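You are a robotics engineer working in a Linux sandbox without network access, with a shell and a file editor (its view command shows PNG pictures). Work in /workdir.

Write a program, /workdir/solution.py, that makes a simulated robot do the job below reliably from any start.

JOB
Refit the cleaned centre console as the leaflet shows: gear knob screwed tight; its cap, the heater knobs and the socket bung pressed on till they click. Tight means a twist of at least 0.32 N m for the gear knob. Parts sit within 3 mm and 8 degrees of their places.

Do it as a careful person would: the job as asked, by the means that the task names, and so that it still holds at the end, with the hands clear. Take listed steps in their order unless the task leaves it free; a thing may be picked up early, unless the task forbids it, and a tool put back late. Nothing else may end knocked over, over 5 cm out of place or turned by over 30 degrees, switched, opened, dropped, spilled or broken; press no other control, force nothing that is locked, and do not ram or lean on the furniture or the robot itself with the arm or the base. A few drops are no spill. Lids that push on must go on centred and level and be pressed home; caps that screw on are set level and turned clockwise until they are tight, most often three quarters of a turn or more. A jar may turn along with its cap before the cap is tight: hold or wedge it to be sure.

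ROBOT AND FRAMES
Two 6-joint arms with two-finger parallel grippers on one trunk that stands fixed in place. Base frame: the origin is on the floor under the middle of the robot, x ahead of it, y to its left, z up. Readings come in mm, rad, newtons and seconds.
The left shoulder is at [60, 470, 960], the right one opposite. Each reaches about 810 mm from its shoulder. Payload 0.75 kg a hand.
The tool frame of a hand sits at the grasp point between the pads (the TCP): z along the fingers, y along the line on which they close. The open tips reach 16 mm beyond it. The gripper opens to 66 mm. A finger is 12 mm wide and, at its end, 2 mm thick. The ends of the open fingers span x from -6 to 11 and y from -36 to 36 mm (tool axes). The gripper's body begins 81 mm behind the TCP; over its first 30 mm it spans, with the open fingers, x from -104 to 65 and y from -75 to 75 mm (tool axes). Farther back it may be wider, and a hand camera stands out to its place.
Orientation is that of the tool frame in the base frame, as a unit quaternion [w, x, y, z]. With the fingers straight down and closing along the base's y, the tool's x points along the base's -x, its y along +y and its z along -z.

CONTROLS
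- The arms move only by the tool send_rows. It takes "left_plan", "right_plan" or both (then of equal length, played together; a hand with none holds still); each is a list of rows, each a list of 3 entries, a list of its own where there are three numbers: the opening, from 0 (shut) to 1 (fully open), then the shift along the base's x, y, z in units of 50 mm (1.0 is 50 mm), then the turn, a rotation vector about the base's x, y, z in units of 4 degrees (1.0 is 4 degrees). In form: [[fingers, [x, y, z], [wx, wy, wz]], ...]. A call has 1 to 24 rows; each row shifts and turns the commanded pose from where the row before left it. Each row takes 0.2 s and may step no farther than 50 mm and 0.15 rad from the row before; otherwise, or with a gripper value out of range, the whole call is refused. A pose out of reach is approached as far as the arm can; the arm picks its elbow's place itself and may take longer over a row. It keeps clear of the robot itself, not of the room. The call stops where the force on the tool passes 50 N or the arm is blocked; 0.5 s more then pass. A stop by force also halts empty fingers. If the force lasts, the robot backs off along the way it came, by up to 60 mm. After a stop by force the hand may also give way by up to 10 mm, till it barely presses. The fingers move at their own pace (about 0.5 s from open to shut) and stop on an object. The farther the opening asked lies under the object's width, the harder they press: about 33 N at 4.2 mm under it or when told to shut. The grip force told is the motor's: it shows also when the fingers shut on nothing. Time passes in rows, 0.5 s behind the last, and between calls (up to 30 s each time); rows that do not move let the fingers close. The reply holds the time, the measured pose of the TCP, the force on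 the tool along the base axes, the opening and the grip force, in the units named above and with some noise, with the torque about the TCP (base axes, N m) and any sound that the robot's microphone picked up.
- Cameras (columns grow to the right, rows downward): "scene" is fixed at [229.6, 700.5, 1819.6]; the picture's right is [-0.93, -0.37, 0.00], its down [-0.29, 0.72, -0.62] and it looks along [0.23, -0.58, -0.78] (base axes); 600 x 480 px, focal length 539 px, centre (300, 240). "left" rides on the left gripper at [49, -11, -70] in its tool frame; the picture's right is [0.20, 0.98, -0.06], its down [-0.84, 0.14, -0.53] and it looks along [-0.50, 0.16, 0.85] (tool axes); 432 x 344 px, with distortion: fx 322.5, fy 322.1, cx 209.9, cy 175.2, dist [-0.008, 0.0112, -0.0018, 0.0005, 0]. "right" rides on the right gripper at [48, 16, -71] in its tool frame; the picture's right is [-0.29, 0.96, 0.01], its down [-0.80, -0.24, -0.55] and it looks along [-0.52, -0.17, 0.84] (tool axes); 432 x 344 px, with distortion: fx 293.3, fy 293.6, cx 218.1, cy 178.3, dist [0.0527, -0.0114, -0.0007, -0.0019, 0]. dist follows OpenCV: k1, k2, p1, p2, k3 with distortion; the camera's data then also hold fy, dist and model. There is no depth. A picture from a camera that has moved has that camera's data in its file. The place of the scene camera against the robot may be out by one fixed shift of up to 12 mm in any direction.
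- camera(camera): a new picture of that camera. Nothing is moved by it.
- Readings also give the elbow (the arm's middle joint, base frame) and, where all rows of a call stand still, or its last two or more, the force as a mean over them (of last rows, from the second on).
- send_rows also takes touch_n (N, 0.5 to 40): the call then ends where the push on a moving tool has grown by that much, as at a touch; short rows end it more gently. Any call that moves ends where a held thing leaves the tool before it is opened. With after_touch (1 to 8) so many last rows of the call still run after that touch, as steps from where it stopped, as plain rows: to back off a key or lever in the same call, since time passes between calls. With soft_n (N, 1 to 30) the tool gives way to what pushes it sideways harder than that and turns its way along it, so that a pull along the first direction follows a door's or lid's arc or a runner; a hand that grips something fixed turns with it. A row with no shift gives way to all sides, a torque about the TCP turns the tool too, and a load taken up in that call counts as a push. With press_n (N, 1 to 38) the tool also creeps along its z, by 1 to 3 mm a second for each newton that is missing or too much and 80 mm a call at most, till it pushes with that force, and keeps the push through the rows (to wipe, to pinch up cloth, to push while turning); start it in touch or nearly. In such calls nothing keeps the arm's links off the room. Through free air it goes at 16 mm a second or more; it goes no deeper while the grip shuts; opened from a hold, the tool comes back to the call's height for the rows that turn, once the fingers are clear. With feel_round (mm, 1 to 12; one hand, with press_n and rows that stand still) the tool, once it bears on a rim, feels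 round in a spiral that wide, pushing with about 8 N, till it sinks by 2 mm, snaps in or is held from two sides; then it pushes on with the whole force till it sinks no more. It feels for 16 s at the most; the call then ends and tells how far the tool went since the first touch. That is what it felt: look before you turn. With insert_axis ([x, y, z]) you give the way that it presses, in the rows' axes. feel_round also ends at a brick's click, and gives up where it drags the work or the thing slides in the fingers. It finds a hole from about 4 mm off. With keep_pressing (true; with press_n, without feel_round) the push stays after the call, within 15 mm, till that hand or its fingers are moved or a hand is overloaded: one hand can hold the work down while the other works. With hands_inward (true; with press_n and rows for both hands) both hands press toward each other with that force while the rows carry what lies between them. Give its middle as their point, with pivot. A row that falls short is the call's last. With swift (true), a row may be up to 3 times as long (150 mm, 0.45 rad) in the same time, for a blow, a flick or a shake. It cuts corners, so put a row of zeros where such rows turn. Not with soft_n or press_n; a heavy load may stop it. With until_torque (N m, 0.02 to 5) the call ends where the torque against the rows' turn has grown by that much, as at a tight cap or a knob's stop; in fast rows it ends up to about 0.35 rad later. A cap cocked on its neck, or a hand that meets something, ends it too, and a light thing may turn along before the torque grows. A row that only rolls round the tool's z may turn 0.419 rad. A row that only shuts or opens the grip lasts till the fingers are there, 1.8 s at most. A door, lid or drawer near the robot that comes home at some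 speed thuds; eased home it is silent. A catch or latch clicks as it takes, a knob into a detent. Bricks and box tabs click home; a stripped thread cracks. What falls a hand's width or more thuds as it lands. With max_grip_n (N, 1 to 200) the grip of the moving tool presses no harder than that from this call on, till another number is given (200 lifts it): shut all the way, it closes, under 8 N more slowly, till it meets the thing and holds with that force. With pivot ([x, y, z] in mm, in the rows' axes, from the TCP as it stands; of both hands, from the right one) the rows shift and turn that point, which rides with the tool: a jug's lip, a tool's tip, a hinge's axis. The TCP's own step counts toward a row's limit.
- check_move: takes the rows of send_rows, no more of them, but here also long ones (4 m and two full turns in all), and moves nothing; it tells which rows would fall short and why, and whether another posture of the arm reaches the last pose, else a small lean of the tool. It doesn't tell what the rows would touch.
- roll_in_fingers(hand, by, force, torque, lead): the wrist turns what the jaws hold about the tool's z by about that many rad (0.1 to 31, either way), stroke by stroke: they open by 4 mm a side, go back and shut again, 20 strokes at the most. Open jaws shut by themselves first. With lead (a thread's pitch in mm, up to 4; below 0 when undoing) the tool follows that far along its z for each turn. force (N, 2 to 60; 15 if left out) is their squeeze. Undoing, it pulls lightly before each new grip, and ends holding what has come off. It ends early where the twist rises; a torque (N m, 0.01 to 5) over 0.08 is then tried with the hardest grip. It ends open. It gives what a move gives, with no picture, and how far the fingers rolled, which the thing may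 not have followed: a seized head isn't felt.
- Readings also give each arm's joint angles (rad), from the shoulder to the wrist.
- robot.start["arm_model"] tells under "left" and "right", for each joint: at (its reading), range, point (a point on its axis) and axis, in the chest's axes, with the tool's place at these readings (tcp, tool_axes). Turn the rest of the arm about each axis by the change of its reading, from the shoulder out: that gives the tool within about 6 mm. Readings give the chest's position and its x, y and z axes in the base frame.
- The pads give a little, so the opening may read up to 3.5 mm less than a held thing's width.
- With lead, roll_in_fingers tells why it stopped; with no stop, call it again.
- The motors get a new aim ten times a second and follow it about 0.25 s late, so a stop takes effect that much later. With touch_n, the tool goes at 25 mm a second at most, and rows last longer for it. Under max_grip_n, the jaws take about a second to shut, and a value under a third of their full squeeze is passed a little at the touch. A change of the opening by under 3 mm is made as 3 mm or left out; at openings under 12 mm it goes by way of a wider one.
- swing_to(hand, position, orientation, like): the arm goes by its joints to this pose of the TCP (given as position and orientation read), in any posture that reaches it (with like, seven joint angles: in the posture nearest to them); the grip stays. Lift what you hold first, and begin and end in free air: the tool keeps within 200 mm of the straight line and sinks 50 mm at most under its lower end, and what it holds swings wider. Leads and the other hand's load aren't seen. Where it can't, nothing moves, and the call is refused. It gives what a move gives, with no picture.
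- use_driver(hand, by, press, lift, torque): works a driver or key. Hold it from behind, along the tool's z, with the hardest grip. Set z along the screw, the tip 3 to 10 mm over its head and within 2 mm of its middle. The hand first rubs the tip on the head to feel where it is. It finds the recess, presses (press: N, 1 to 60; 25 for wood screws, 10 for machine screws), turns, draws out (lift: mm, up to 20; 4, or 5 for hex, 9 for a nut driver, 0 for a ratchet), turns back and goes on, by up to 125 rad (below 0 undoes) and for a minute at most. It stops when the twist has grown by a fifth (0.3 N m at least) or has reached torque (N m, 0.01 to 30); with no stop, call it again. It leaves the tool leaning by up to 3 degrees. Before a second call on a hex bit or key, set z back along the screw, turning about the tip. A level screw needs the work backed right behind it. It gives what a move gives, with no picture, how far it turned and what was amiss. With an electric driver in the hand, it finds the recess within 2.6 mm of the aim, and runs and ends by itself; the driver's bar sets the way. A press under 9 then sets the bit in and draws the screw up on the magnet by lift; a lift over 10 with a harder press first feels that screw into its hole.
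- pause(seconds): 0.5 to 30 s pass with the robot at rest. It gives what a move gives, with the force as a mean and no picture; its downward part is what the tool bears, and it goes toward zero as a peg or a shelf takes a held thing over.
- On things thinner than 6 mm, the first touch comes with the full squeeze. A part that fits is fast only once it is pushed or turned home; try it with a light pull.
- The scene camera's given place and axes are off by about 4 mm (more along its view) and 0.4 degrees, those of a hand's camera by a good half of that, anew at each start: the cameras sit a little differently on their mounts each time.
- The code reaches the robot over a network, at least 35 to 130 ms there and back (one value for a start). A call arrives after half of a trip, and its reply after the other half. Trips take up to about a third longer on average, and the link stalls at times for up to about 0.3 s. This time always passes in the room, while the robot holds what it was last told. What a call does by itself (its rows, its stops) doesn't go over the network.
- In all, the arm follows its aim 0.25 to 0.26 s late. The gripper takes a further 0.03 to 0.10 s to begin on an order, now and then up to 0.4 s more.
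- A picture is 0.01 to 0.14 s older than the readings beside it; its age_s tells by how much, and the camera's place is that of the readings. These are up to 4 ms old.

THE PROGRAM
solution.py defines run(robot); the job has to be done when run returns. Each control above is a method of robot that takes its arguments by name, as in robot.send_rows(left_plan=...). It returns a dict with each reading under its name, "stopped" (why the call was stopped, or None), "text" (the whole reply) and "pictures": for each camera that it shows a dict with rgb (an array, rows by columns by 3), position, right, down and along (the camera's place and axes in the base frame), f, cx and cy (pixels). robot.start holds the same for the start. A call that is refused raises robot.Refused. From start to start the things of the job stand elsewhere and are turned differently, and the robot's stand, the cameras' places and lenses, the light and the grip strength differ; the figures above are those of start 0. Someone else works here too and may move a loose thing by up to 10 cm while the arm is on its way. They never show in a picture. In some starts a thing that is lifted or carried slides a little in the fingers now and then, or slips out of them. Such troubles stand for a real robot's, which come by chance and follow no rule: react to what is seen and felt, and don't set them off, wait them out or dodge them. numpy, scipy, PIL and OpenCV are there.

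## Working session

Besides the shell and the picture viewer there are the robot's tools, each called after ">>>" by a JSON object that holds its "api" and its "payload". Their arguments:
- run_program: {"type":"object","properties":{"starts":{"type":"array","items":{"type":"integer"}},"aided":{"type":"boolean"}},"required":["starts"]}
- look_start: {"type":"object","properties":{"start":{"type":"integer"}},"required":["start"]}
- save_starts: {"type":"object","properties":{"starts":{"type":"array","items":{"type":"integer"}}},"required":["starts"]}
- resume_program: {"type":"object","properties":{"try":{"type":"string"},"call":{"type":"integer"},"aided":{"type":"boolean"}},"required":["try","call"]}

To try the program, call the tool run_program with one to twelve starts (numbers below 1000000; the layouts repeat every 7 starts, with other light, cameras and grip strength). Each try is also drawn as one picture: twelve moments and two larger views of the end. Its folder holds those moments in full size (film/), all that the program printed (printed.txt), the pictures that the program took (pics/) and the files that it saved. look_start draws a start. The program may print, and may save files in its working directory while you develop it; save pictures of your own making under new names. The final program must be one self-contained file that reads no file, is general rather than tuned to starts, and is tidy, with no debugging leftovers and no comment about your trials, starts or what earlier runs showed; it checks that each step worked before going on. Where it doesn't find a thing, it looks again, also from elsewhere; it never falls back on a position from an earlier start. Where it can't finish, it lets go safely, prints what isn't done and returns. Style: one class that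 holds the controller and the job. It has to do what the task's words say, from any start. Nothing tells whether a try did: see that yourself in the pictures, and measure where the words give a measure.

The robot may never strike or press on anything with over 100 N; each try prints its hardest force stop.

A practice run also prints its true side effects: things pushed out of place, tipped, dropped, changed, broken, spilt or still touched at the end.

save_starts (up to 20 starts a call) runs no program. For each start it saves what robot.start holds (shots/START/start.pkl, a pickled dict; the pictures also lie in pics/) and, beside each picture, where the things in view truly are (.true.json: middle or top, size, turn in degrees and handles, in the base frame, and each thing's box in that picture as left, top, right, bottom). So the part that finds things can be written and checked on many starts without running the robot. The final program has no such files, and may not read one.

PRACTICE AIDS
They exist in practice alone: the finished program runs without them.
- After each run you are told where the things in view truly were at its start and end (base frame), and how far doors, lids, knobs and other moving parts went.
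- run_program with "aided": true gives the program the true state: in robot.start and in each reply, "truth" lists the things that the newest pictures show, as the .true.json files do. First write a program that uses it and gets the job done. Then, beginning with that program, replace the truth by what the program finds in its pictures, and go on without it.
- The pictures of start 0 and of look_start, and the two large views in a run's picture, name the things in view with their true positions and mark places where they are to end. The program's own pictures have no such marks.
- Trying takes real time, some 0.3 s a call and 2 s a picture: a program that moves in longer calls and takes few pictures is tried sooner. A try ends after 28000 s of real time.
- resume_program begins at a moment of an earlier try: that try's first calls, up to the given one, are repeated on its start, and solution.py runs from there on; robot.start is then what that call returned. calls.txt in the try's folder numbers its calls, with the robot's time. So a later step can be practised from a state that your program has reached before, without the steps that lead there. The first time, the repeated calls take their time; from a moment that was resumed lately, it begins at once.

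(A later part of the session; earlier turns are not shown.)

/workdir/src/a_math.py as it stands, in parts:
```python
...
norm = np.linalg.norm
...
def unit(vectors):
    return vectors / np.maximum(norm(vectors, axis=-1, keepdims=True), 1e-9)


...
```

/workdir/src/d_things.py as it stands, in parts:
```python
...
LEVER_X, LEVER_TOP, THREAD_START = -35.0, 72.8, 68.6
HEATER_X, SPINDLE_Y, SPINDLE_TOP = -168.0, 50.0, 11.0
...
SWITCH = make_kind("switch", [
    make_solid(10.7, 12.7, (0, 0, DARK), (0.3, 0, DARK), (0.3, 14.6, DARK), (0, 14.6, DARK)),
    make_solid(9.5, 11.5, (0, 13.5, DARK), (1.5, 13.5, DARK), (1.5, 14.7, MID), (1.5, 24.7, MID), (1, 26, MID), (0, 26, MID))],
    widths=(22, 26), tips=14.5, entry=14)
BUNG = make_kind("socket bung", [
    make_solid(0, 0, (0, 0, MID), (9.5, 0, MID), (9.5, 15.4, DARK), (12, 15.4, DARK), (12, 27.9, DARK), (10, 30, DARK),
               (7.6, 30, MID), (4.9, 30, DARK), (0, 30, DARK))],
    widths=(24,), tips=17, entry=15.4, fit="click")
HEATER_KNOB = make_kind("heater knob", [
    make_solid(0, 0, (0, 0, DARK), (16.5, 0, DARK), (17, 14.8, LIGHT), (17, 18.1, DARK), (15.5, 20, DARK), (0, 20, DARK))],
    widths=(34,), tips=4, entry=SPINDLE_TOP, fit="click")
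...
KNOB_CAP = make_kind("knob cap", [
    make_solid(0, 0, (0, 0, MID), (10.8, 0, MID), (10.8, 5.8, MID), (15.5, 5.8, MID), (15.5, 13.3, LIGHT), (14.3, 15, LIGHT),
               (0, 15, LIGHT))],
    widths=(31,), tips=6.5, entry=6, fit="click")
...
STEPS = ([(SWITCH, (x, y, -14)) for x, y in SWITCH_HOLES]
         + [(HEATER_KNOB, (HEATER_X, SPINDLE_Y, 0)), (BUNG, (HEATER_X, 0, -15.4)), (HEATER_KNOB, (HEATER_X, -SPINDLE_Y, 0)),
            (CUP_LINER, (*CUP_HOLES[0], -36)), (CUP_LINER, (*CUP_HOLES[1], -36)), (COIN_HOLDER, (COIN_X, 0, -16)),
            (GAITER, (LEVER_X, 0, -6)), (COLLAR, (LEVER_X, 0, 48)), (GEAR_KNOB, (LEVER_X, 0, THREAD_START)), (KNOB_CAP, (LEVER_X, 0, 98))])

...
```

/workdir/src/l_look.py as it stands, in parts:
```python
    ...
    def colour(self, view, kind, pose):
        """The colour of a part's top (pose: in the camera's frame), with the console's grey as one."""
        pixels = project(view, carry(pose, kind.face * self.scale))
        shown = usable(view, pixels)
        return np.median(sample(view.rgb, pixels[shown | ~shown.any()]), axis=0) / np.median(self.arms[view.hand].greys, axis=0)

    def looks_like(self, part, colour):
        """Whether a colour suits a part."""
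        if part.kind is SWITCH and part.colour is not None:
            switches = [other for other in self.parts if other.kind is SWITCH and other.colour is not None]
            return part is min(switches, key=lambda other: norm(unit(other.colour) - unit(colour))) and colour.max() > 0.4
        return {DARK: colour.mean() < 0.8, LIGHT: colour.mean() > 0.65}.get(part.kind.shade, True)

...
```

```bash
cd /workdir && cat src/n_survey.py src/o_work.py
```

```text
    # ------------------------------------------------------------ finding things

    def viewpoint(self, hand, point, distance, turn=0, lean=-15):
        """A pose from which a hand's camera looks at a point, as steeply as the arm's reach allows."""
        balls, blocks, eye = gripper_balls(FULL_GAP), self.obstacles(), self.mount(hand)[:3, 3]
        for extra, lean in itertools.product((0, 60, 150, 300), range(lean, 46, 3)):
            pose = leaning_tool((0, 0, 0), bearing(hand, point) + turn * DEG, lean * DEG)
            pose[:3, 3] = point - carry(pose, eye + unit([20, 0, 0] - eye) * (distance + extra))
            if self.reaches(hand, pose) and self.room(pose, balls, blocks) > 20:
                return pose
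        return None

    def look_at(self, hand, point, distance, **how):
        pose = self.viewpoint(hand, point, distance, **how)
        if pose is not None:
            self.travel(hand, pose)
        return self.look(hand)

    def look_from_above(self):
        view = make_view(self.robot.camera(camera="scene")["pictures"]["scene"])
        view.pose = self.scene_error @ view.stated
        return view

    def overviews(self, first):
        """The given view and then, one by one, views of the bench's middle from both hands."""
        yield first
        for y, (hand, shoulder) in itertools.product((0.4, 0.1), SHOULDERS.items()):
            self.travel(hand, leaning_tool((340, y * shoulder[1], 1070), -np.sign(shoulder[1]) * 1.7 * y, 5 * DEG))
            yield self.look(hand)

    def find_console(self, first):
        """Sets the first estimate of the console's place and of the scale."""
        places = grid(BENCH_MIDDLE + CONSOLE_HEIGHT * UP, (180, 300), 7)
        for view in self.overviews(first):
            for yaw in (-90, 90):
                fits = []
                for size in (0.94, 1.0, 1.06):
                    outline, rests = scaled(console_outline, size), [turn_z((yaw + turn) * DEG) for turn in range(-44, 45, 4)]
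                    fits += [(fit_edges(view, outline, inverse(view.pose) @ pose, spread(40, 40, 40, 1, 1, 3), (8, 5, 3, 2)), size)
                             for pose in best_places([view], outline, rests, places, 3, 2)]
                fit, size = max(fits, key=lambda item: item[0].count * item[0].support)
                if fit.support > 0.62 and fit.seen > 0.4:
                    pose, gain = settled(view, view.pose @ fit.pose @ shift(z=-CONSOLE_HEIGHT * size), BENCH_MIDDLE[2])
                    self.first_estimate[30:] = *pose[:3, 3] + CONSOLE_HEIGHT * size * gain * UP, yaw_of(pose), size * gain
                    self.estimate = self.first_estimate.copy()
                    return
        raise RuntimeError("the console was not found")

    def calibrate(self, hand):
        """Looks at the console from several postures, which tells how the arm's readings are off."""
        end = min((-1, 1), key=lambda side: norm(self.on_console(100 * side)[:3, 3] - SHOULDERS[hand]))
        count = 0
        for x, distance, turn, lean, gap in ((130, 230, 0, 0, 66), (150, 150, 50, 0, 44), (150, 150, -50, 0, 66),
                                             (90, 230, 0, 25, 34), (110, 200, 25, 10, 66), (110, 200, -25, 10, 66)):
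            self.arms[hand].gap = gap
            count += self.sight_console(self.look_at(hand, self.on_console(end * x)[:3, 3], distance, turn=turn, lean=lean))
            if count == 4:
                break
        self.arms[hand].gap = FULL_GAP
        if count < 3:
            raise RuntimeError(f"the {hand} hand's camera could not measure the console")

    def place_scene_camera(self, view):
        """Corrects the scene camera's pose so that it sees the console where the hands measured it."""
        fit = best_fit(view, scaled(console_outline, self.scale), [inverse(view.pose) @ self.on_console()],
                       spread(15, 15, 15, 0.5, 0.5, 0.7), 22)
        if fit.support > 0.6:
            view.pose = self.on_console() @ inverse(fit.pose)
            self.scene_error = view.pose @ inverse(view.stated)

    def find_leaflet(self, first):
        """The leaflet's pose and scale; from then on the hands keep clear of it."""
        places = grid(self.on_console(0, 0, -CONSOLE_HEIGHT)[:3, 3] + [250, 0, 0], (230, 330), 7)
        rests = [turn_z(yaw * DEG) @ LEAFLET_SLOPE for yaw in range(-134, -45, 4)]
        for view in self.overviews(first):
            fit = max((fit_edges(view, rigid(LEAFLET_EDGES), inverse(view.pose) @ pose, spread(30, 30, 30, 1.5, 3, 2), (8, 6, 4, 2))
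                       for pose in best_places([view], rigid(LEAFLET_EDGES), rests, places, 3, 4)), key=lambda f: f.count)
            if fit.support > 0.6 and fit.seen > 0.4:
                pose, size = settled(view, view.pose @ fit.pose, self.table)
                for up in range(0, int(LEAFLET_HEIGHT * size), 25):
                    foot = shift(*carry(pose, (0, up, 0))) @ turn_z(yaw_of(pose))
                    self.fixtures.append(block(foot @ shift(y=30), (LEAFLET_HALF * size + 3, 30), foot[2, 3] + 20))
                self.screens.append(carry(pose, LEAFLET_EDGES[:, :3] * size))
                return pose, size
        raise RuntimeError("the leaflet was not found")

    def nearer_hands(self, point):
        return sorted(self.arms, key=lambda hand: norm(point - SHOULDERS[hand]))

    def read_leaflet(self, leaflet, size):
        """The colours that the leaflet's view from above shows in the switch holes."""
        middle = shift(*PLAN_MIDDLE * size)
        point, doubt = (leaflet @ middle)[:3, 3], adjoint(middle) @ spread(15, 15, 15, 2, 2, 2) @ adjoint(middle).T
        faces = size * np.array([oblong(x, y, 0, 2.9, 3.5, 0, 1)[:, :3] for x, y in PLAN_SWITCHES])
        for hand, (distance, turn) in itertools.product(self.nearer_hands(point), ((170, 0), (220, -15), (280, 15))):
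            view = self.look_at(hand, point, distance, turn=turn, lean=21)
            poses = [inverse(view.pose) @ leaflet @ shift(z=depth) for depth in (0, -10, 10, -20, 20)]
            fit = best_fit(view, scaled(rigid(PLAN_EDGES), size), poses, doubt, 60, 4)
            pixels = project(view, carry(fit.pose, faces))
            if fit.support > 0.65 and usable(view, pixels).all():
                return np.median(sample(view.rgb, pixels), axis=1)
        raise RuntimeError("the leaflet could not be read")

    def scan(self, hand, point, distance=300, **how):
        """A look at the bench round a point, without the console and the leaflet."""
        view = self.look_at(hand, point, distance, **how)
        view.range = 600
        body = RIM_EDGES[:, :3] * self.scale
        for screen in self.screens + [carry(self.on_console(), np.vstack([body, body - CONSOLE_HEIGHT * self.scale * UP]))]:
            blot(view, view.free, carry(inverse(view.pose), screen), 2)
        return view

    def candidates(self, views, kind, places, count):
        """The likeliest poses of a kind of part among some places, each with its score and colour."""
        outline, doubt = part_outline(kind, self.scale), doubt_of(kind, spread(4, 4, 1.5, 0.3, 0.3, 8))
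        rests = [turn_z(yaw_of(self.on_console()) + turn * DEG) for turn in ([0] if kind.round else np.arange(-82.5, 90, 15))]
        for pose in best_places(views, outline, rests, places, 2, count):
            fits = [(view, fit_edges(view, outline, inverse(view.pose) @ pose, doubt, (4, 3, 2))) for view in views]
            weights = np.array([fit.seen * (fit.seen > 0.5) * (300 / norm(fit.pose[:3, 3])) ** 2 for _, fit in fits])
            supports = weights * [fit.support for _, fit in fits]
            view, fit = fits[supports.argmax()]
            pose = view.pose @ fit.pose
            yield Record(kind=kind, pose=shift(*pose[:3, 3]) @ turn_z(yaw_of(pose)), score=supports.sum() / (weights.sum() + 0.08),
                         colour=self.colour(view, kind, fit.pose))

    def identify(self, views, least):
        """Finds lost parts in some views."""
        places = grid((500, self.estimate[31], self.table), (420, 720), 3.5)
        places = places[busy(views, places + 12 * UP, 30)]
        places = places[block_distances(self.obstacles(), places + UP) > 8]
        found = []
        for kind in KINDS:
            count = sum(part.lost and part.kind is kind for part in self.parts)
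            if count and len(places):
                found += self.candidates(views, kind, places, 2 * count + 6)
        for thing in sorted(found, key=lambda thing: -thing.score):
            for part in self.parts:
                if (part.lost and part.kind is thing.kind and thing.score > least and self.looks_like(part, thing.colour)
                        and not self.clashes(part, thing.pose)):
                    part.pose, part.lost = thing.pose, False
                    part.colour = thing.colour if part.colour is None else part.colour

    def search_bench(self):
        """Looks over the bench round both ends of the console, then from other sides, till no part is missing."""
        views = []
        for spots, turn, least in ((((240, -170), (240, 10), (240, 190), (410, 190), (410, 10), (410, -170)), 0, 0.56),
                                   (((60, -180), (320, -280), (520, -90), (520, 100), (330, 290), (320, 100), (100, 150)), 25, 0.45)):
            for side in (1, -1):
                hand = self.nearer_hands(self.on_console(300 * side)[:3, 3])[0]
                views += [self.scan(hand, self.on_console(side * x, y, -CONSOLE_HEIGHT)[:3, 3], turn=turn) for x, y in spots]
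            self.identify(views, least)
            if not any(part.lost for part in self.parts):
                return

    def search(self, part):
        """Looks for a part that is not where it was: near by at first, then everywhere."""
        point, views = np.array([*part.pose[:2, 3], self.table]), []
        hand = self.nearer_hands(point)[0]
        for offsets in ([(0, 0)], [(0, 70), (70, 0), (0, -70), (-70, 0)]):
            views += [self.scan(hand, point + (x, y, 0)) for x, y in offsets]
            self.identify(views, 0.56)
            if not part.lost:
                return
        self.search_bench()
        if part.lost:
            raise RuntimeError("it was not found")

    def survey(self):
        """Calibrates the arms, finds all parts and reads where the switches go."""
        for hand in self.arms:
            self.park(hand)
        overview = self.look_from_above()
        self.find_console(overview)
        for hand in self.arms:
            self.calibrate(hand)
        self.place_scene_camera(overview)
        wanted = self.read_leaflet(*self.find_leaflet(overview))
        self.parts = [Record(number=number, name=kind.name, kind=kind, seat=seat, pose=self.on_console(), colour=None,
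                             lost=True, fitted=False) for number, (kind, seat) in enumerate(STEPS)]
        self.search_bench()
        switches = self.parts[:len(wanted)]
        if any(switch.lost for switch in switches):
            raise RuntimeError("not all switches were found")
        for name, hole, index in zip(COLOUR_NAMES, colour_order(wanted), colour_order([switch.colour for switch in switches])):
            self.parts[hole] = switches[index]
            switches[index].name, switches[index].seat = name + " switch", STEPS[hole][1]
        feet = [part.pose[:3, 3] for part in self.parts if not part.lost]
        feet = np.vstack(feet + [carry(self.on_console(), 0.9 * self.scale * RIM_EDGES[:, :3])])
        self.ground = cv2.convexHull(feet[:, :2].astype(np.float32))

    # ------------------------------------------------------------ handling parts

    def standoff(self, hand, pose):
        """A pose behind and above a grip, from which the camera sees the part well."""
        back = pose @ shift(z=-40)
        return self.raised(hand, back, back[2, 3] + 20)

    def pick(self, part, move):
        """Takes a part and lifts it; tells whether it is in the hand."""
        hand, grip, arm, planned = move.hand, move.grip, self.arms[move.hand], part.pose
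        arm.gap = FULL_GAP
        if not self.travel(hand, self.standoff(hand, part.pose @ grip.pose)):
            return False
        part.lost = not self.measure(self.look(hand), part, spread(8, 8, 1, 0.4, 0.4, 6), 40)
        if part.lost or norm(as_step(inverse(planned) @ part.pose) * [1, 1, 1, 60, 60, 60]) > 12:
            return False
        arm.gap, goal = grip.gap, part.pose @ grip.pose
        if not (self.glide(hand, goal @ shift(z=-20 - part.kind.bite)) and self.creep(hand, goal, goal[:3, 2])):
            self.let_go(hand)
            return False
        self.close_on(hand, part, grip)
        if self.glide(hand, self.raised(hand, self.tool(hand), goal[2, 3] + 20)) and self.check_hold(hand):
            return True
        self.glide(hand, goal)
        self.let_go(hand)
        return False

    def close_on(self, hand, part, grip):
        """Shuts the fingers, which centre the part and set it square between them."""
        arm = self.arms[hand]
        self.set_gap(hand, 0)
        contact = inverse(grip.pose) @ grip.contact
        off = as_step(inverse(self.tool(hand) @ contact) @ part.pose @ grip.contact) * [1, 0, 1, 0, 1, len(part.kind.widths) == 1]
        if any(part.kind.sides):
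            off[[0, 5]] = 0
        arm.part, arm.grip, arm.hold = part, grip, contact @ as_pose(off) @ inverse(grip.contact)

    def let_go(self, hand):
        """Stops pushing, opens the fingers and draws them back."""
        arm = self.arms[hand]
        self.glide(hand, self.tool(hand), learn=0, press=1)
        if arm.part:
            arm.part.pose = self.tool(hand) @ arm.hold
            self.set_gap(hand, max(arm.grip.gap, self.gap(hand) + 10))
            arm.part = None
        self.glide(hand, self.tool(hand) @ shift(z=-40))
        arm.gap = FULL_GAP
        self.glide(hand, self.raised(hand, self.tool(hand), self.tool(hand)[2, 3] + 20), pace=5)

    def sink(self, hand, goal, point, entry):
        """Lowers the tool, slowly at the entry and at the end, till it is there or held up; gives the height that is left."""
        left, aside = self.miss(hand, goal, -UP, point)
        stalled = 0
        while left > -1 and stalled < 6 and self.readings[hand + "_force"][2] < 11:
            length = 8 if 10 < left < entry - 6 else 3.5
            if not self.nudge(hand, -UP, length, -0.5 * aside * (norm(aside) > (0.5 if left > entry - 2 else 1.5))):
                break
            before, (left, aside) = left, self.miss(hand, goal, -UP, point)
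            stalled = stalled + length if before - left < 0.25 * length else 0
        return left

    def insert(self, hand, goal, entry):
        """Brings the held part down into its seat, stirring it where it catches; gives the height that is left."""
        foot = self.arms[hand].hold[:3, 3]
        self.creep(hand, shift(z=entry + 2.5) @ goal, -UP, foot)
        left = self.sink(hand, goal, foot, entry)
        for radius in (1.5, 2.5, 3.5, 4.5):
            if left < 2.2 or not entry:
                break
            stir = [self.swung(hand, -UP, point) for point in circle(0, 0, 0, radius, 8)[:, :3]]
            self.send(hand, stir + [self.arms[hand].command])
            before, left = left, self.miss(hand, goal, -UP, foot)[0]
            if before - left > 1.5:
                left = self.sink(hand, goal, foot, left + 4)
        return left

    def press_home(self, hand):
        """Presses down harder and harder till it clicks; tells whether it did."""
        rest = self.arms[hand].command
        for force in range(0, 37, 4):
            if "snap" in self.sounds or self.readings[hand + "_force"][2] > 36 or not self.lean_on(hand, rest, force):
                break
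        return "snap" in self.sounds

    def press_with_tips(self, hand, part, grip):
        """Presses on the middle of a part with the shut fingers."""
        top = carry(part.pose, part.kind.height * self.scale * UP)
        corner = (8 if grip.lean else 3, 0, 16)
        goal = leaning_tool(top, bearing(hand, top), grip.lean) @ shift(*-np.array(corner))
        self.set_gap(hand, 0)
        self.travel(hand, self.raised(hand, goal, goal[2, 3] + 15))
        self.creep(hand, shift(z=3) @ goal, -UP, corner)
        self.sink(hand, shift(z=-part.kind.entry - 5) @ goal, corner, 0)
        self.press_home(hand)
        self.let_go(hand)

    def inspect(self, hand, part, place):
        """Looks where a part that was let go has come to rest; tells whether that is its place."""
        view, relative = self.look(hand), inverse(self.on_console()) @ place
        self.sight_console(view)
        place = self.on_console() @ relative
        outline, expected = part_outline(part.kind, self.scale), inverse(view.pose) @ place
        home = fit_edges(view, outline, expected, doubt_of(part.kind, spread(0.4, 0.4, 1.5, 0.7, 0.7, 1.5)))
        poses = [inverse(view.pose) @ part.pose @ as_pose([0, 0, 0, x, y, 0]) for x in (0, -0.2, 0.2) for y in (0, -0.2, 0.2)]
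        other = best_fit(view, outline, poses, doubt_of(part.kind, spread(3, 3, 5, 8, 8, 6)), 40, 4)
        fit = other if other.support > home.support + 0.1 else home
        part.pose, part.lost = view.pose @ fit.pose, fit.support < 0.42
        off = as_step(inverse(place) @ part.pose)
        return not part.lost and norm(off[:3]) < 2.3 and norm(off[3:]) < 6 * DEG

    def put(self, part, move):
        """Takes the held part to the end of its move and leaves it there; tells whether it is fitted."""
        hand, arm = move.hand, self.arms[move.hand]
        relative = inverse(self.on_console()) @ move.end

        def above(height):
            return shift(z=height) @ self.on_console() @ relative @ inverse(arm.hold)

        self.sounds = ""
        self.travel(hand, self.raised(hand, above(move.entry + 25), 0))
        for _ in range(3):
            view = self.gap(hand) > arm.grip.width - 4.5 and self.glide(hand, above(move.entry + 12)) and self.check_hold(hand)
            if not view:
                self.let_go(hand)
                part.lost = True
                return False
            self.sight_console(view)
            left = self.insert(hand, above(0), move.entry)
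            if left < max(2.2, move.entry - 4) or not move.entry:
                break
        if not move.entry:
            self.let_go(hand)
            part.pose = move.end
            return False
        if part.kind.fit == "screw":
            return self.screw(hand, part)
        if part.kind.fit == "click" and left < move.entry - 2:
            self.press_home(hand)
        self.let_go(hand)
        seated = self.inspect(hand, part, self.on_console() @ relative)
        centred = norm((part.pose - self.on_console(*part.seat))[:2, 3]) < 3 and lean_of(part.pose) < 10 * DEG
        if part.kind.fit == "click" and "snap" not in self.sounds and centred and not part.lost:
            self.press_with_tips(hand, part, move.grip)
            seated = self.inspect(hand, part, self.on_console() @ relative)
        return seated and (part.kind.fit != "click" or "snap" in self.sounds)

    # ------------------------------------------------------------ screwing

    def orbit(self, hand, pose, axis, direction):
        """Poses of the tool round an upright axis, 5 degrees apart, for as far as the arm goes with ease."""
        balls, blocks, poses = gripper_balls(FULL_GAP), self.fixtures, [pose]
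        step = shift(*axis) @ turn_z(direction * 5 * DEG) @ shift(*-axis)
        while len(poses) < 25 and self.strain(hand, [step @ poses[-1]], balls, blocks) < 2.2:
            poses.append(step @ poses[-1])
        return poses

    def screw(self, hand, knob):
        """Turns the held gear knob clockwise, stroke by stroke, till it is tight."""
        arm, axis = self.arms[hand], self.on_console(LEVER_X)[:3, 3]
        grips = [self.grip(knob.kind, bearing(hand, axis), lean * DEG) for lean in range(0, 45, 4)]
        middle = max(grips, key=lambda grip: min(len(self.orbit(hand, shift(*knob.pose[:3, 3]) @ grip.pose, axis, 1)), 13))
        for _ in range(60):
            axis = carry(self.tool(hand) @ arm.hold, arm.grip.contact[:3, 3])
            upright = shift(*axis) @ turn_z(yaw_of(self.tool(hand) @ arm.hold)) @ shift(*-arm.grip.contact[:3, 3])
            path = self.orbit(hand, upright @ inverse(arm.hold), axis, -1)
            turned = self.follow(hand, [self.angles_for(hand, pose) for pose in path[1:]], learn=0, press=4, until_torque=TIGHT)
            knob.pose = shift(*carry(self.tool(hand) @ arm.hold, arm.grip.contact[:3, 3]) - arm.grip.contact[:3, 3])
            if not turned:
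                break
            self.glide(hand, self.tool(hand), learn=0)
            self.set_gap(hand, FULL_GAP)
            axis, pose = knob.pose[:3, 3], knob.pose @ middle.pose
            path = self.orbit(hand, pose, axis, -1)[12::-1] + self.orbit(hand, pose, axis, 1)[1:13]
            first = np.argmin([norm(as_step(inverse(self.tool(hand)) @ pose)[3:]) for pose in path])
            self.follow(hand, [self.angles_for(hand, pose) for pose in path[first:][-24:]], learn=0.4)
            if not self.measure(self.look(hand), knob, spread(2, 2, 0.6, 0.4, 0.4, 0), 14):
                self.let_go(hand)
                knob.lost = True
                return False
            knob.pose = shift(*knob.pose[:3, 3])
            grip = self.grip(knob.kind, middle.heading + yaw_of(path[-1] @ inverse(pose)), middle.lean)
            self.creep(hand, knob.pose @ grip.pose, -UP, (3, 0, 3), within=1.2)
            self.close_on(hand, knob, grip)
        self.let_go(hand)
        knob.seat = (LEVER_X, 0, (knob.pose[2, 3] - self.estimate[32]) / self.scale)
        self.parts[-1].seat = (LEVER_X, 0, knob.seat[2] + 40)
        return self.inspect(hand, knob, self.on_console(*knob.seat))

    # ------------------------------------------------------------ the job

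    def fit_part(self, part):
        for _ in range(10):
            if part.lost:
                self.search(part)
            move = self.route(part)
            if self.pick(part, move) and self.put(part, move):
                part.fitted = True
                return
        raise RuntimeError("it would not go home")

    def refit(self):
        self.survey()
        for part in self.parts:
            try:
                self.fit_part(part)
            except RuntimeError as reason:
                print(f"Not done: {part.name}: {reason}")
        for hand in self.arms:
            self.park(hand)


def run(robot):
    ConsoleFitter(robot).refit()
```

```bash
cd /workdir && cat dev/build.py dev/dbg.py dev/lib.py dev/mont.py tmp/plan.py
```

```text
import sys,glob
src=''.join(open(f).read() for f in sorted(glob.glob('/workdir/src/[a-z]_*.py')))
for extra in sys.argv[1:]: src+='\n\n'+open(extra).read()
compile(src,'solution.py','exec')
open('/workdir/solution.py','w').write(src)
import pickle, time, traceback, sys
np.set_printoptions(precision=1, suppress=True, linewidth=200)
TRACE = []
def say(*a): TRACE.append(' '.join(str(x) for x in a))
class Tap:
    """records all calls for replay"""
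    def __init__(s, robot): s.r = robot; s.start = robot.start; s.Refused = robot.Refused; s.log = [('start', {}, robot.start)]
    def __getattr__(s, name):
        def call(**kw):
            rep = getattr(s.r, name)(**kw); s.log.append((name, kw, rep))
            if name != 'camera' and (rep['stopped'] or rep.get('heard')): say('      !', len(s.log) - 1, rep['stopped'], rep.get('heard'))
            return rep
        return call
def overlay(view, fits, name, scale=1.5):
    im = np.ascontiguousarray(cv2.resize((255 * (view.rgb / 255) ** .7).astype('u1'), None, fx=scale, fy=scale, interpolation=cv2.INTER_CUBIC))
    for f in fits:
        if not f.count: continue
        for u, c in zip(project(view, carry(f.pose, f.edges[:, :3])), f.on_edge):
            cv2.circle(im, tuple(np.int32(((u + .5) * scale - .5) * 16).tolist()), 16, (0, 255, 0) if c > .5 else (255, 0, 0), -1, 16, 4)
    cv2.imwrite(name + '.jpg', im[::-1, ::-1, ::-1])
def st6(T): return as_step(T) / [1, 1, 1, DEG, DEG, DEG]
STATES = {}; FITS = []
def keep(J): STATES[len(J.robot.log) - 1] = pickle.dumps({k: v for k, v in vars(J).items() if k not in ('robot', 'readings')} | {'readings': {k: v for k, v in J.readings.items() if k != 'pictures'}})
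def restore(J, folder, n):
    vars(J).update(pickle.loads(pickle.load(open(f'/workdir/runs/{folder}/states.pkl', 'rb'))[n]))
    for p in J.parts: p.kind = [k for k in KINDS if k.name == p.kind.name][0]
_fe = fit_edges
def fit_edges(view, *a, **k):
    f = _fe(view, *a, **k); FITS.append((view, f)); del FITS[:-12]; return f
def hook(name):
    def deco(fn):
        orig = getattr(ConsoleFitter, name); setattr(ConsoleFitter, name, lambda J, *a, **k: fn(J, lambda: orig(J, *a, **k), *a, **k))
    return deco
N = lambda J: len(J.robot.log) - 1
def truth_of(J, part, pose):
    T = [t for n, k, r in J.robot.log[-1:] for t in r.get('truth', []) if t['name'] == {'gaiter': 'gear gaiter', 'collar': 'gaiter collar'}.get(part.name, part.name)]
    C = [t for n, k, r in J.robot.log for t in r.get('truth', []) if t['name'] == 'centre console']
    if not T or not C: return ''
    t = min(T, key=lambda t: norm(t['centre'] - pose[:3, 3])); c = C[-1]
    W = J.on_console() @ inverse(shift(*c['centre'][:2], c['foot_top_z'][0] + 45 * c['size'][0] / 400) @ turn_z(c['yaw'] * DEG))
    return 'TRUE-est %s tilt %s' % (carry(W, t['centre']) - carry(pose, UP * part.kind.height * J.scale / 2), t['tilt'])
def shown(J, tag):
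    if not FITS: return ''
    v, f = max(FITS, key=lambda vf: vf[1].support); overlay(v, [f], 'o%04d%s' % (N(J), tag)); return ' '.join('%.2f' % f.support for v, f in FITS[-5:]) + ' seen %.2f' % f.seen
@hook('survey')
def _(J, go):
    t = time.time(); go(); say('survey', N(J), J.estimate[30:33], 'k %.3f' % J.scale, '%.0fs' % (time.time() - t))
    for p in J.parts: say('  ', p.name, p.lost, p.pose[:3, 3], '%.0f' % (yaw_of(p.pose) / DEG), None if p.colour is None else (p.colour * 100).astype(int))
@hook('fit_part')
def _(J, go, part): keep(J); say('PART', part.name, N(J), 'clock', J.readings['clock']); return go()
@hook('screw')
def _(J, go, *a): keep(J); say('  screw', N(J)); return go()
@hook('search')
def _(J, go, part):
    keep(J); say('  SEARCH', N(J), part.pose[:3, 3]); go(); say('  found', N(J), part.pose[:3, 3], 'tilt %.0f' % (lean_of(part.pose) / DEG))
@hook('route')
def _(J, go, part):
    t = time.time(); m = go(); say('  route', N(J), m.hand, 'lean %.0f cost %.1f' % (m.grip.lean / DEG, m.cost), 'entry %.1f' % m.entry, m.end[:3, 3], '%.1fs' % (time.time() - t)); return m
@hook('measure')
def _(J, go, view, part, *a, **k):
    FITS.clear(); b = part.pose; r = go(); say('    measure', N(J), r, st6(inverse(b) @ part.pose), shown(J, 'm'), truth_of(J, part, part.pose)); return r
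@hook('check_hold')
def _(J, go, h):
    FITS.clear(); arm = J.arms[h]; b = arm.hold; r = go(); c = arm.grip.contact
    say('    hold', N(J), bool(r), st6(inverse(b @ c) @ arm.hold @ c), shown(J, 'h'), 'gap %.1f/%.1f' % (J.gap(h), arm.grip.width), truth_of(J, arm.part, J.tool(h) @ arm.hold)); return r
@hook('sight_console')
def _(J, go, view):
    FITS.clear(); b = inverse(J.on_console()) @ J.tool(view.hand); r = go(); f = max((f for v, f in FITS), key=lambda f: f.count)
    say('    console', N(J), r, (inverse(J.on_console()) @ J.tool(view.hand) - b)[:3, 3], 'sup %.2f n %d' % (f.support, f.count), 'SLID' * bool(r and J.sightings[-1].slide > 1)); FITS.clear(); return r
@hook('inspect')
def _(J, go, h, part, place):
    rel = inverse(J.on_console()) @ place; r = go(); say('    inspect', N(J), r, st6(inverse(J.on_console() @ rel) @ part.pose), shown(J, 'i'), truth_of(J, part, part.pose)); return r
@hook('creep')
def _(J, go, h, goal, way, point=(0, 0, 12), **k):
    n = N(J); r = go(); a, s = J.miss(h, goal, way, point); say('    creep', N(J), r, N(J) - n, '%.1f' % a, s); return r
@hook('sink')
def _(J, go, h, goal, point, *a, **k):
    n = N(J); r = go(); a, s = J.miss(h, goal, -UP, point); say('    sink', N(J), N(J) - n, 'left %.1f' % a, s[:2], np.round(J.readings[h + '_force'])); return r
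@hook('insert')
def _(J, go, *a): r = go(); say('    insert', N(J), 'left %.1f' % r); return r
@hook('press_home')
def _(J, go, h, *a): z = J.tool(h)[2, 3]; r = go(); say('    press', N(J), r, 'dz %.1f' % (J.tool(h)[2, 3] - z), np.round(J.readings[h + '_force'])); return r
@hook('follow')
def _(J, go, h, path, *a, **k):
    b = J.tool(h); r = go()
    if 'until_torque' in k: say('    turn', N(J), r, '%.0f' % (yaw_of(J.tool(h) @ inverse(b)) / DEG), (inverse(J.on_console(LEVER_X)) @ J.tool(h) @ J.arms[h].hold)[:3, 3] / J.scale, np.round(J.readings[h + '_force']), J.readings[h + '_ft_torque'], J.gap(h)); keep(J)
    return r
def main(J, robot): J.refit()
def run(robot):
    robot = Tap(robot); fresh = 'left' in robot.start['pictures'] and 'right' in robot.start['pictures']
    J = ConsoleFitter(robot) if fresh else object.__new__(ConsoleFitter); J.robot = robot; t = time.time()
    try: main(J, robot)
    except Exception: traceback.print_exc(file=sys.stdout)
    print('real %.0fs' % (time.time() - t))
    pickle.dump(robot.log, open('log.pkl', 'wb')); pickle.dump(STATES, open('states.pkl', 'wb')); open('trace.txt', 'w').write('\n'.join(TRACE) + '\n')
import glob, sys, pickle, json, time
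sys.path.insert(0,'/workdir/dev')
from mont import mont
import geo
for f in sorted(glob.glob('/workdir/src/[a-z]_*.py')): exec(compile(open(f).read(), f, 'exec')) if f[-3:]=='.py' and f.split('/')[-1][0]<'k' else None
def draw(view, items, scale=2, gamma=0.7):
    im=np.ascontiguousarray(cv2.resize((255*(view.rgb/255)**gamma).astype('u1'),None,fx=scale,fy=scale,interpolation=cv2.INTER_CUBIC))
    for pose,pts,col in items:
        uv=project(view,carry(pose,pts[:,:3]))
        for i,u in enumerate(uv):
            c=col if isinstance(col,tuple) else ((0,255,0) if col[i]>.5 else (255,0,0))
            if abs(u).max()<2000: cv2.circle(im,tuple(np.int32(((u+.5)*scale-.5)*16).tolist()),int(8*max(scale,1.5)),c,-1,16,4)
    return im
def T_of(p,R):
    T=shift(*p); T[:3,:3]=R; return T
def tool_of(r,h): return T_of(r[h+'_position'],geo.q2m(r[h+'_orientation']))
def gn(res, x, nprior, its=3, c=0.7, eps=1e-4):
    """IRLS Gauss-Newton; the first nprior residuals are not robustified"""
    x=np.array(x,float)
    for _ in range(its):
        r=res(x); J=np.array([(res(x+eps*e)-r)/eps for e in np.eye(len(x))]).T; d=np.zeros(len(x))
        for _ in range(8):
            w=1/(1+((r+J@d)/c)**2); w[:nprior]=1
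            H=J.T@(J*w[:,None])+1e-9*np.eye(len(x)); d=-np.linalg.solve(H,J.T@(w*r))
        x=x+d
    return Record(x=x,fun=res(x),sd=np.sqrt(np.diag(np.linalg.inv(H))))
import sys, numpy as np, cv2
def mont(ims, out, cols=3, scale=1.0, rot=False, labels=None):
    L=[]
    for i,im in enumerate(ims):
        if isinstance(im,str): im=cv2.imread(im)[:,:,::-1]
        if im.ndim==2: im=np.dstack([im]*3)
        im=np.clip(im,0,255).astype(np.uint8)
        if rot: im=im[::-1,::-1]
        im=np.ascontiguousarray(cv2.resize(np.ascontiguousarray(im),None,fx=scale,fy=scale,interpolation=cv2.INTER_CUBIC if scale>1 else cv2.INTER_AREA))
        if labels is not None: cv2.putText(im,str(labels[i]),(4,14),0,0.5,(255,255,0),1)
        L.append(im)
    h=max(i.shape[0] for i in L); w=max(i.shape[1] for i in L)
    rows=(len(L)+cols-1)//cols
    M=np.zeros((rows*h,min(cols,len(L))*w,3),np.uint8)
    for k,i in enumerate(L): M[k//cols*h:k//cols*h+i.shape[0],k%cols*w:k%cols*w+i.shape[1]]=i
    cv2.imwrite(out,M[:,:,::-1])
if __name__=='__main__':
    mont(sys.argv[5:],sys.argv[1],int(sys.argv[2]),float(sys.argv[3]),int(sys.argv[4]),[a.split('/')[-1][:-4] for a in sys.argv[5:]])
import sys,pickle,time,glob
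sys.path.insert(0,'/workdir')
from solution import *
for s in eval(sys.argv[1]):
    J=object.__new__(ConsoleFitter); vars(J).update(pickle.load(open(glob.glob(f'runs/017_start{s}/state*.pkl')[0],'rb')))
    J.robot=Record(log=[0]); views,sc,lv,L,size,est=pickle.load(open(f'runs/017_start{s}/views.pkl','rb'))
    J.screens=[carry(L,LEAFLET_EDGES[:,:3]*size)]
    for v in views:
        v.pose=J.tool(v.hand,v.angles)@J.mount(v.hand); top=project(v,carry(inverse(v.pose)@J.on_console(),RIM_EDGES[:,:3]*[.98,.93,0]*J.scale)); a=J.arms[v.hand]; a.greys=getattr(a,'greys',[])+list(sample(v.soft,top[usable(v,top)]))
    it=iter([lv]+views*5); J.look_at=lambda *a,**k: next(it)
    J.park=J.look_from_above=J.find_console=J.calibrate=J.place_scene_camera=lambda *a:None; J.find_leaflet=lambda v:(L,size)
    TRACE.clear(); J.survey(); print(s,TRACE[0]); out=[]
    for p in J.parts:
        o=p.name+(' LOST' if p.lost else '')+str((p.colour*100).astype(int))
        for _ in range(3):
            t=time.time()
            try: m=J.route(p)
            except RuntimeError: o+=' FAIL'; break
            o+=' %s%.0f/%.1f'%(m.hand[0],m.grip.lean/DEG,m.cost)+('(%.0fs)'%(time.time()-t) if time.time()-t>2 else ''); p.pose=m.end
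            if m.entry: break
        out.append(o)
    print('; '.join(out))
```

View /workdir/start0/pics/000_scene.png

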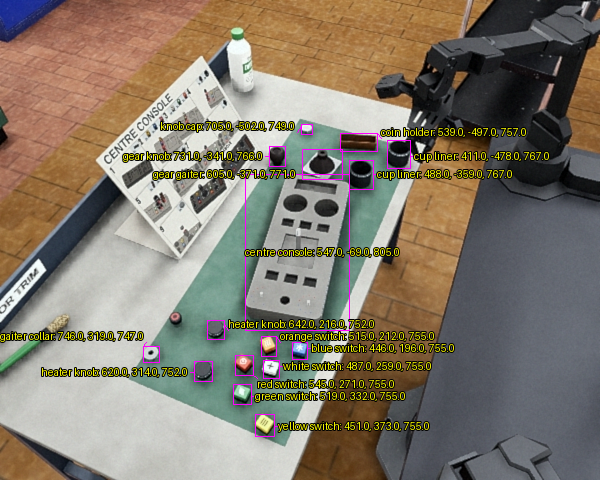

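```bash
cd /workdir && python - <<'E'
import re
def sub(f,a,b):
    s=open(f).read(); assert s.count(a)==1,(f,a,s.count(a)); open(f,'w').write(s.replace(a,b))
sub('src/l_look.py','''        if part.kind is SWITCH and part.colour is not None:
            switches = [other for other in self.parts if other.kind is SWITCH and other.colour is not None]
            return part is min(switches, key=lambda other: norm(unit(other.colour) - unit(colour))) and colour.max() > 0.4
        return''','''        if part.kind is SWITCH:
            known = [other for other in self.parts if other.kind is SWITCH and other.colour is not None]
            return colour.max() > 0.75 and (part.colour is None or part is min(known, key=lambda other: norm(unit(other.colour) - unit(colour))))
        return''')
sub('src/d_things.py','''[(HEATER_KNOB, (HEATER_X, SPINDLE_Y, 0)), (BUNG, (HEATER_X, 0, -15.4)), ''','''[(BUNG, (HEATER_X, 0, -15.4)), (HEATER_KNOB, (HEATER_X, SPINDLE_Y, 0)), ''')
sub('src/d_things.py','''(KNOB_CAP, (LEVER_X, 0, 98))''','''(KNOB_CAP, (LEVER_X, 0, THREAD_START + 40))''')
E
cat > dev/ed.py <<'E'
def sub(f,a,b):
    f='/workdir/'+f; s=open(f).read(); assert s.count(a)==1,(f,a,s.count(a)); open(f,'w').write(s.replace(a,b))
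def cut(f,a,b,new):
    """replace from the start of a up to the start of b"""
    f='/workdir/'+f; s=open(f).read(); assert s.count(a)==1,(f,a,s.count(a)); i=s.index(a); j=s.index(b,i+1) if b else len(s); open(f,'w').write(s[:i]+new+s[j:])
E
python dev/build.py dev/dbg.py && python tmp/plan.py '(7,15,13,11)'
```

```text
7 survey 0 [546.7 -68.7 790.5] k 1.076 29s
yellow switch[125 122  68] l32/3.7; blue switch[ 49  74 115] l20/2.6; red switch[107  54  50] l12/2.0; white switch[125 122 141] l0/0.3(2s) r24/2.6; green switch[61 94 71] l0/0.4(3s) r16/2.0; orange switch[123  88  51] l4/0.3(3s) r8/1.8; socket bung[54 28 24] l40/4.0; heater knob[34 35 37] l20/1.2; heater knob[38 38 41] l4/0.6; cup liner[26 27 30] r12/1.9; cup liner[25 26 28] r0/1.2; coin holder[56 52 50] r0/1.9; gaiter[40 36 37] r28/1.8; collar[103 106 114] l36/3.6; gear knob[38 34 34] r32/1.9; knob cap[107 109 117] r28/2.9
15 survey 0 [ 508.7 -118.8  774.8] k 0.982 34s
yellow switch[135 134  61] l28/3.8(2s); blue switch[ 56  78 124] r16/2.4; red switch[127  57  38] l16/3.2; white switch[144 144 148] l0/0.4(4s) r8/1.7; green switch[ 68 104  83] r12/2.6; orange switch[131  93  45] r0/1.8; socket bung[71 41 42] l8/1.2; heater knob[24 25 29] l12/1.3; heater knob[33 35 37] l4/0.7; cup liner[32 34 37] r0/1.4; cup liner[32 34 37] r0/1.3; coin holder[85 54 36] r4/1.5; gaiter[44 41 41] r12/0.5; collar[113 116 123] l40/4.0(4s); gear knob[39 36 36] r40/3.1; knob cap[126 128 135] r28/2.9
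13 survey 0 [532.  -31.  772.7] k 0.930 37s
green switch[ 70 107  71] l16/2.4; blue switch[ 55  91 121] l12/2.5; red switch[125  50  63] l4/2.0; yellow switch[134  89  61] l0/0.2(3s) r28/3.1; white switch[151 152 160] l0/0.5(4s) r16/2.2; orange switch[102  61  60] r8/1.9; socket bung[70 37 37] l12/1.4; heater knob[27 28 30] l4/0.7; heater knob[29 29 32] l0/0.5; cup liner[31 32 36] r20/2.4; cup liner[34 37 40] r0/1.4; coin holder[70 53 39] r8/1.9; gaiter[45 41 39] r28/1.8; collar[117 121 128] l28/2.5; gear knob[40 37 36] r28/1.5; knob cap[140 143 153] r28/3.2
11 survey 0 [525.2 -10.6 786.1] k 0.968 36s
green switch[ 60 109  78] l0/0.2(3s) l24/2.8; blue switch[ 52  80 135] l12/2.5; red switch[139  56  41] l8/2.1; yellow switch[162 152  68] l0/0.2(3s) r28/3.0; white switch[163 154 155] l0/0.2(4s) r24/2.7; orange switch[151  99  47] l32/4.8(4s); socket bung[66 34 34] FAIL; heater knob[30 33 36] l32/5.4; heater knob[20 23 26] l4/0.6; cup liner[25 26 30] r8/1.5; cup liner[26 28 32] r0/1.3; coin holder[61 41 31] r4/1.6; gaiter[34 31 33] r36/2.4; collar[127 129 133] l24/2.3; gear knob[28 26 26] r36/2.3; knob cap[131 131 135] r36/3.7
```

>>> {"api": "run_program", "payload": {"starts": [1], "aided": true}}

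```text
start 1: the program ran to its end; ended at 3724 s after 2500 calls; force stops 0; side effects: none; picture: runs/018_start1/film.png
truly, at the start (base frame, mm): centre console middle [504.0, -127.0, 789.0], turned -76.0 degrees; red switch middle [351.0, 226.0, 743.0], turned -100.0 degrees; blue switch middle [277.0, 12.0, 743.0], turned -88.0 degrees; yellow switch middle [360.0, 342.0, 743.0], turned -91.0 degrees; orange switch middle [253.0, 59.0, 743.0], turned -126.0 degrees; green switch middle [316.0, 84.0, 743.0], turned -124.0 degrees; white switch middle [307.0, 281.0, 743.0], turned -97.0 degrees; cup liner middle [373.0, -375.0, 754.0], turned -84.0 degrees; cup liner middle [423.0, -473.0, 754.0], turned -51.0 degrees; coin holder middle [608.0, -531.0, 744.0], turned -64.0 degrees; gear gaiter middle [548.0, -406.0, 757.0], turned -70.0 degrees; gaiter collar middle [599.0, 325.0, 735.0], turned -51.0 degrees; gear knob middle [723.0, -258.0, 753.0], turned -103.0 degrees; knob cap middle [722.0, -393.0, 738.0], turned -93.0 degrees; heater knob middle [429.0, 133.0, 740.0], turned -87.0 degrees; heater knob middle [446.0, 207.0, 740.0], turned -114.0 degrees
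truly, at the end (base frame, mm): centre console middle [544.0, -123.0, 789.0], turned -68.0 degrees; red switch middle [351.0, 226.0, 743.0], turned -100.0 degrees; blue switch middle [502.0, -21.0, 774.0], turned -67.0 degrees; yellow switch middle [540.0, -5.0, 774.0], turned -68.0 degrees; orange switch middle [464.0, -36.0, 774.0], turned -67.0 degrees; green switch middle [559.0, -161.0, 774.0], turned -68.0 degrees; white switch middle [598.0, -145.0, 778.0], turned -68.0 degrees; cup liner middle [354.0, -388.0, 754.0], turned -80.0 degrees; cup liner middle [623.0, -204.0, 789.0], turned 49.0 degrees; coin holder middle [608.0, -277.0, 773.0], turned -68.0 degrees; gear gaiter middle [531.0, -91.0, 795.0], turned -68.0 degrees; gaiter collar middle [531.0, -91.0, 827.0], turned -10.0 degrees; gear knob middle [723.0, -258.0, 753.0], turned -103.0 degrees; knob cap middle [484.0, -133.0, 782.0], turned 36.0 degrees; heater knob middle [526.0, 49.0, 785.0], turned -108.0 degrees; heater knob middle [435.0, 12.0, 785.0], turned -153.0 degrees
Not done: blue switch: it was not found
Not done: white switch: it would not go home
Not done: orange switch: it would not go home
Not done: heater knob: it was not found
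Not done: cup liner: it was not found
Not done: cup liner: it would not go home
Not done: gear knob: no hand can take it where it lies
Not done: knob cap: it would not go home
real 2978s
```

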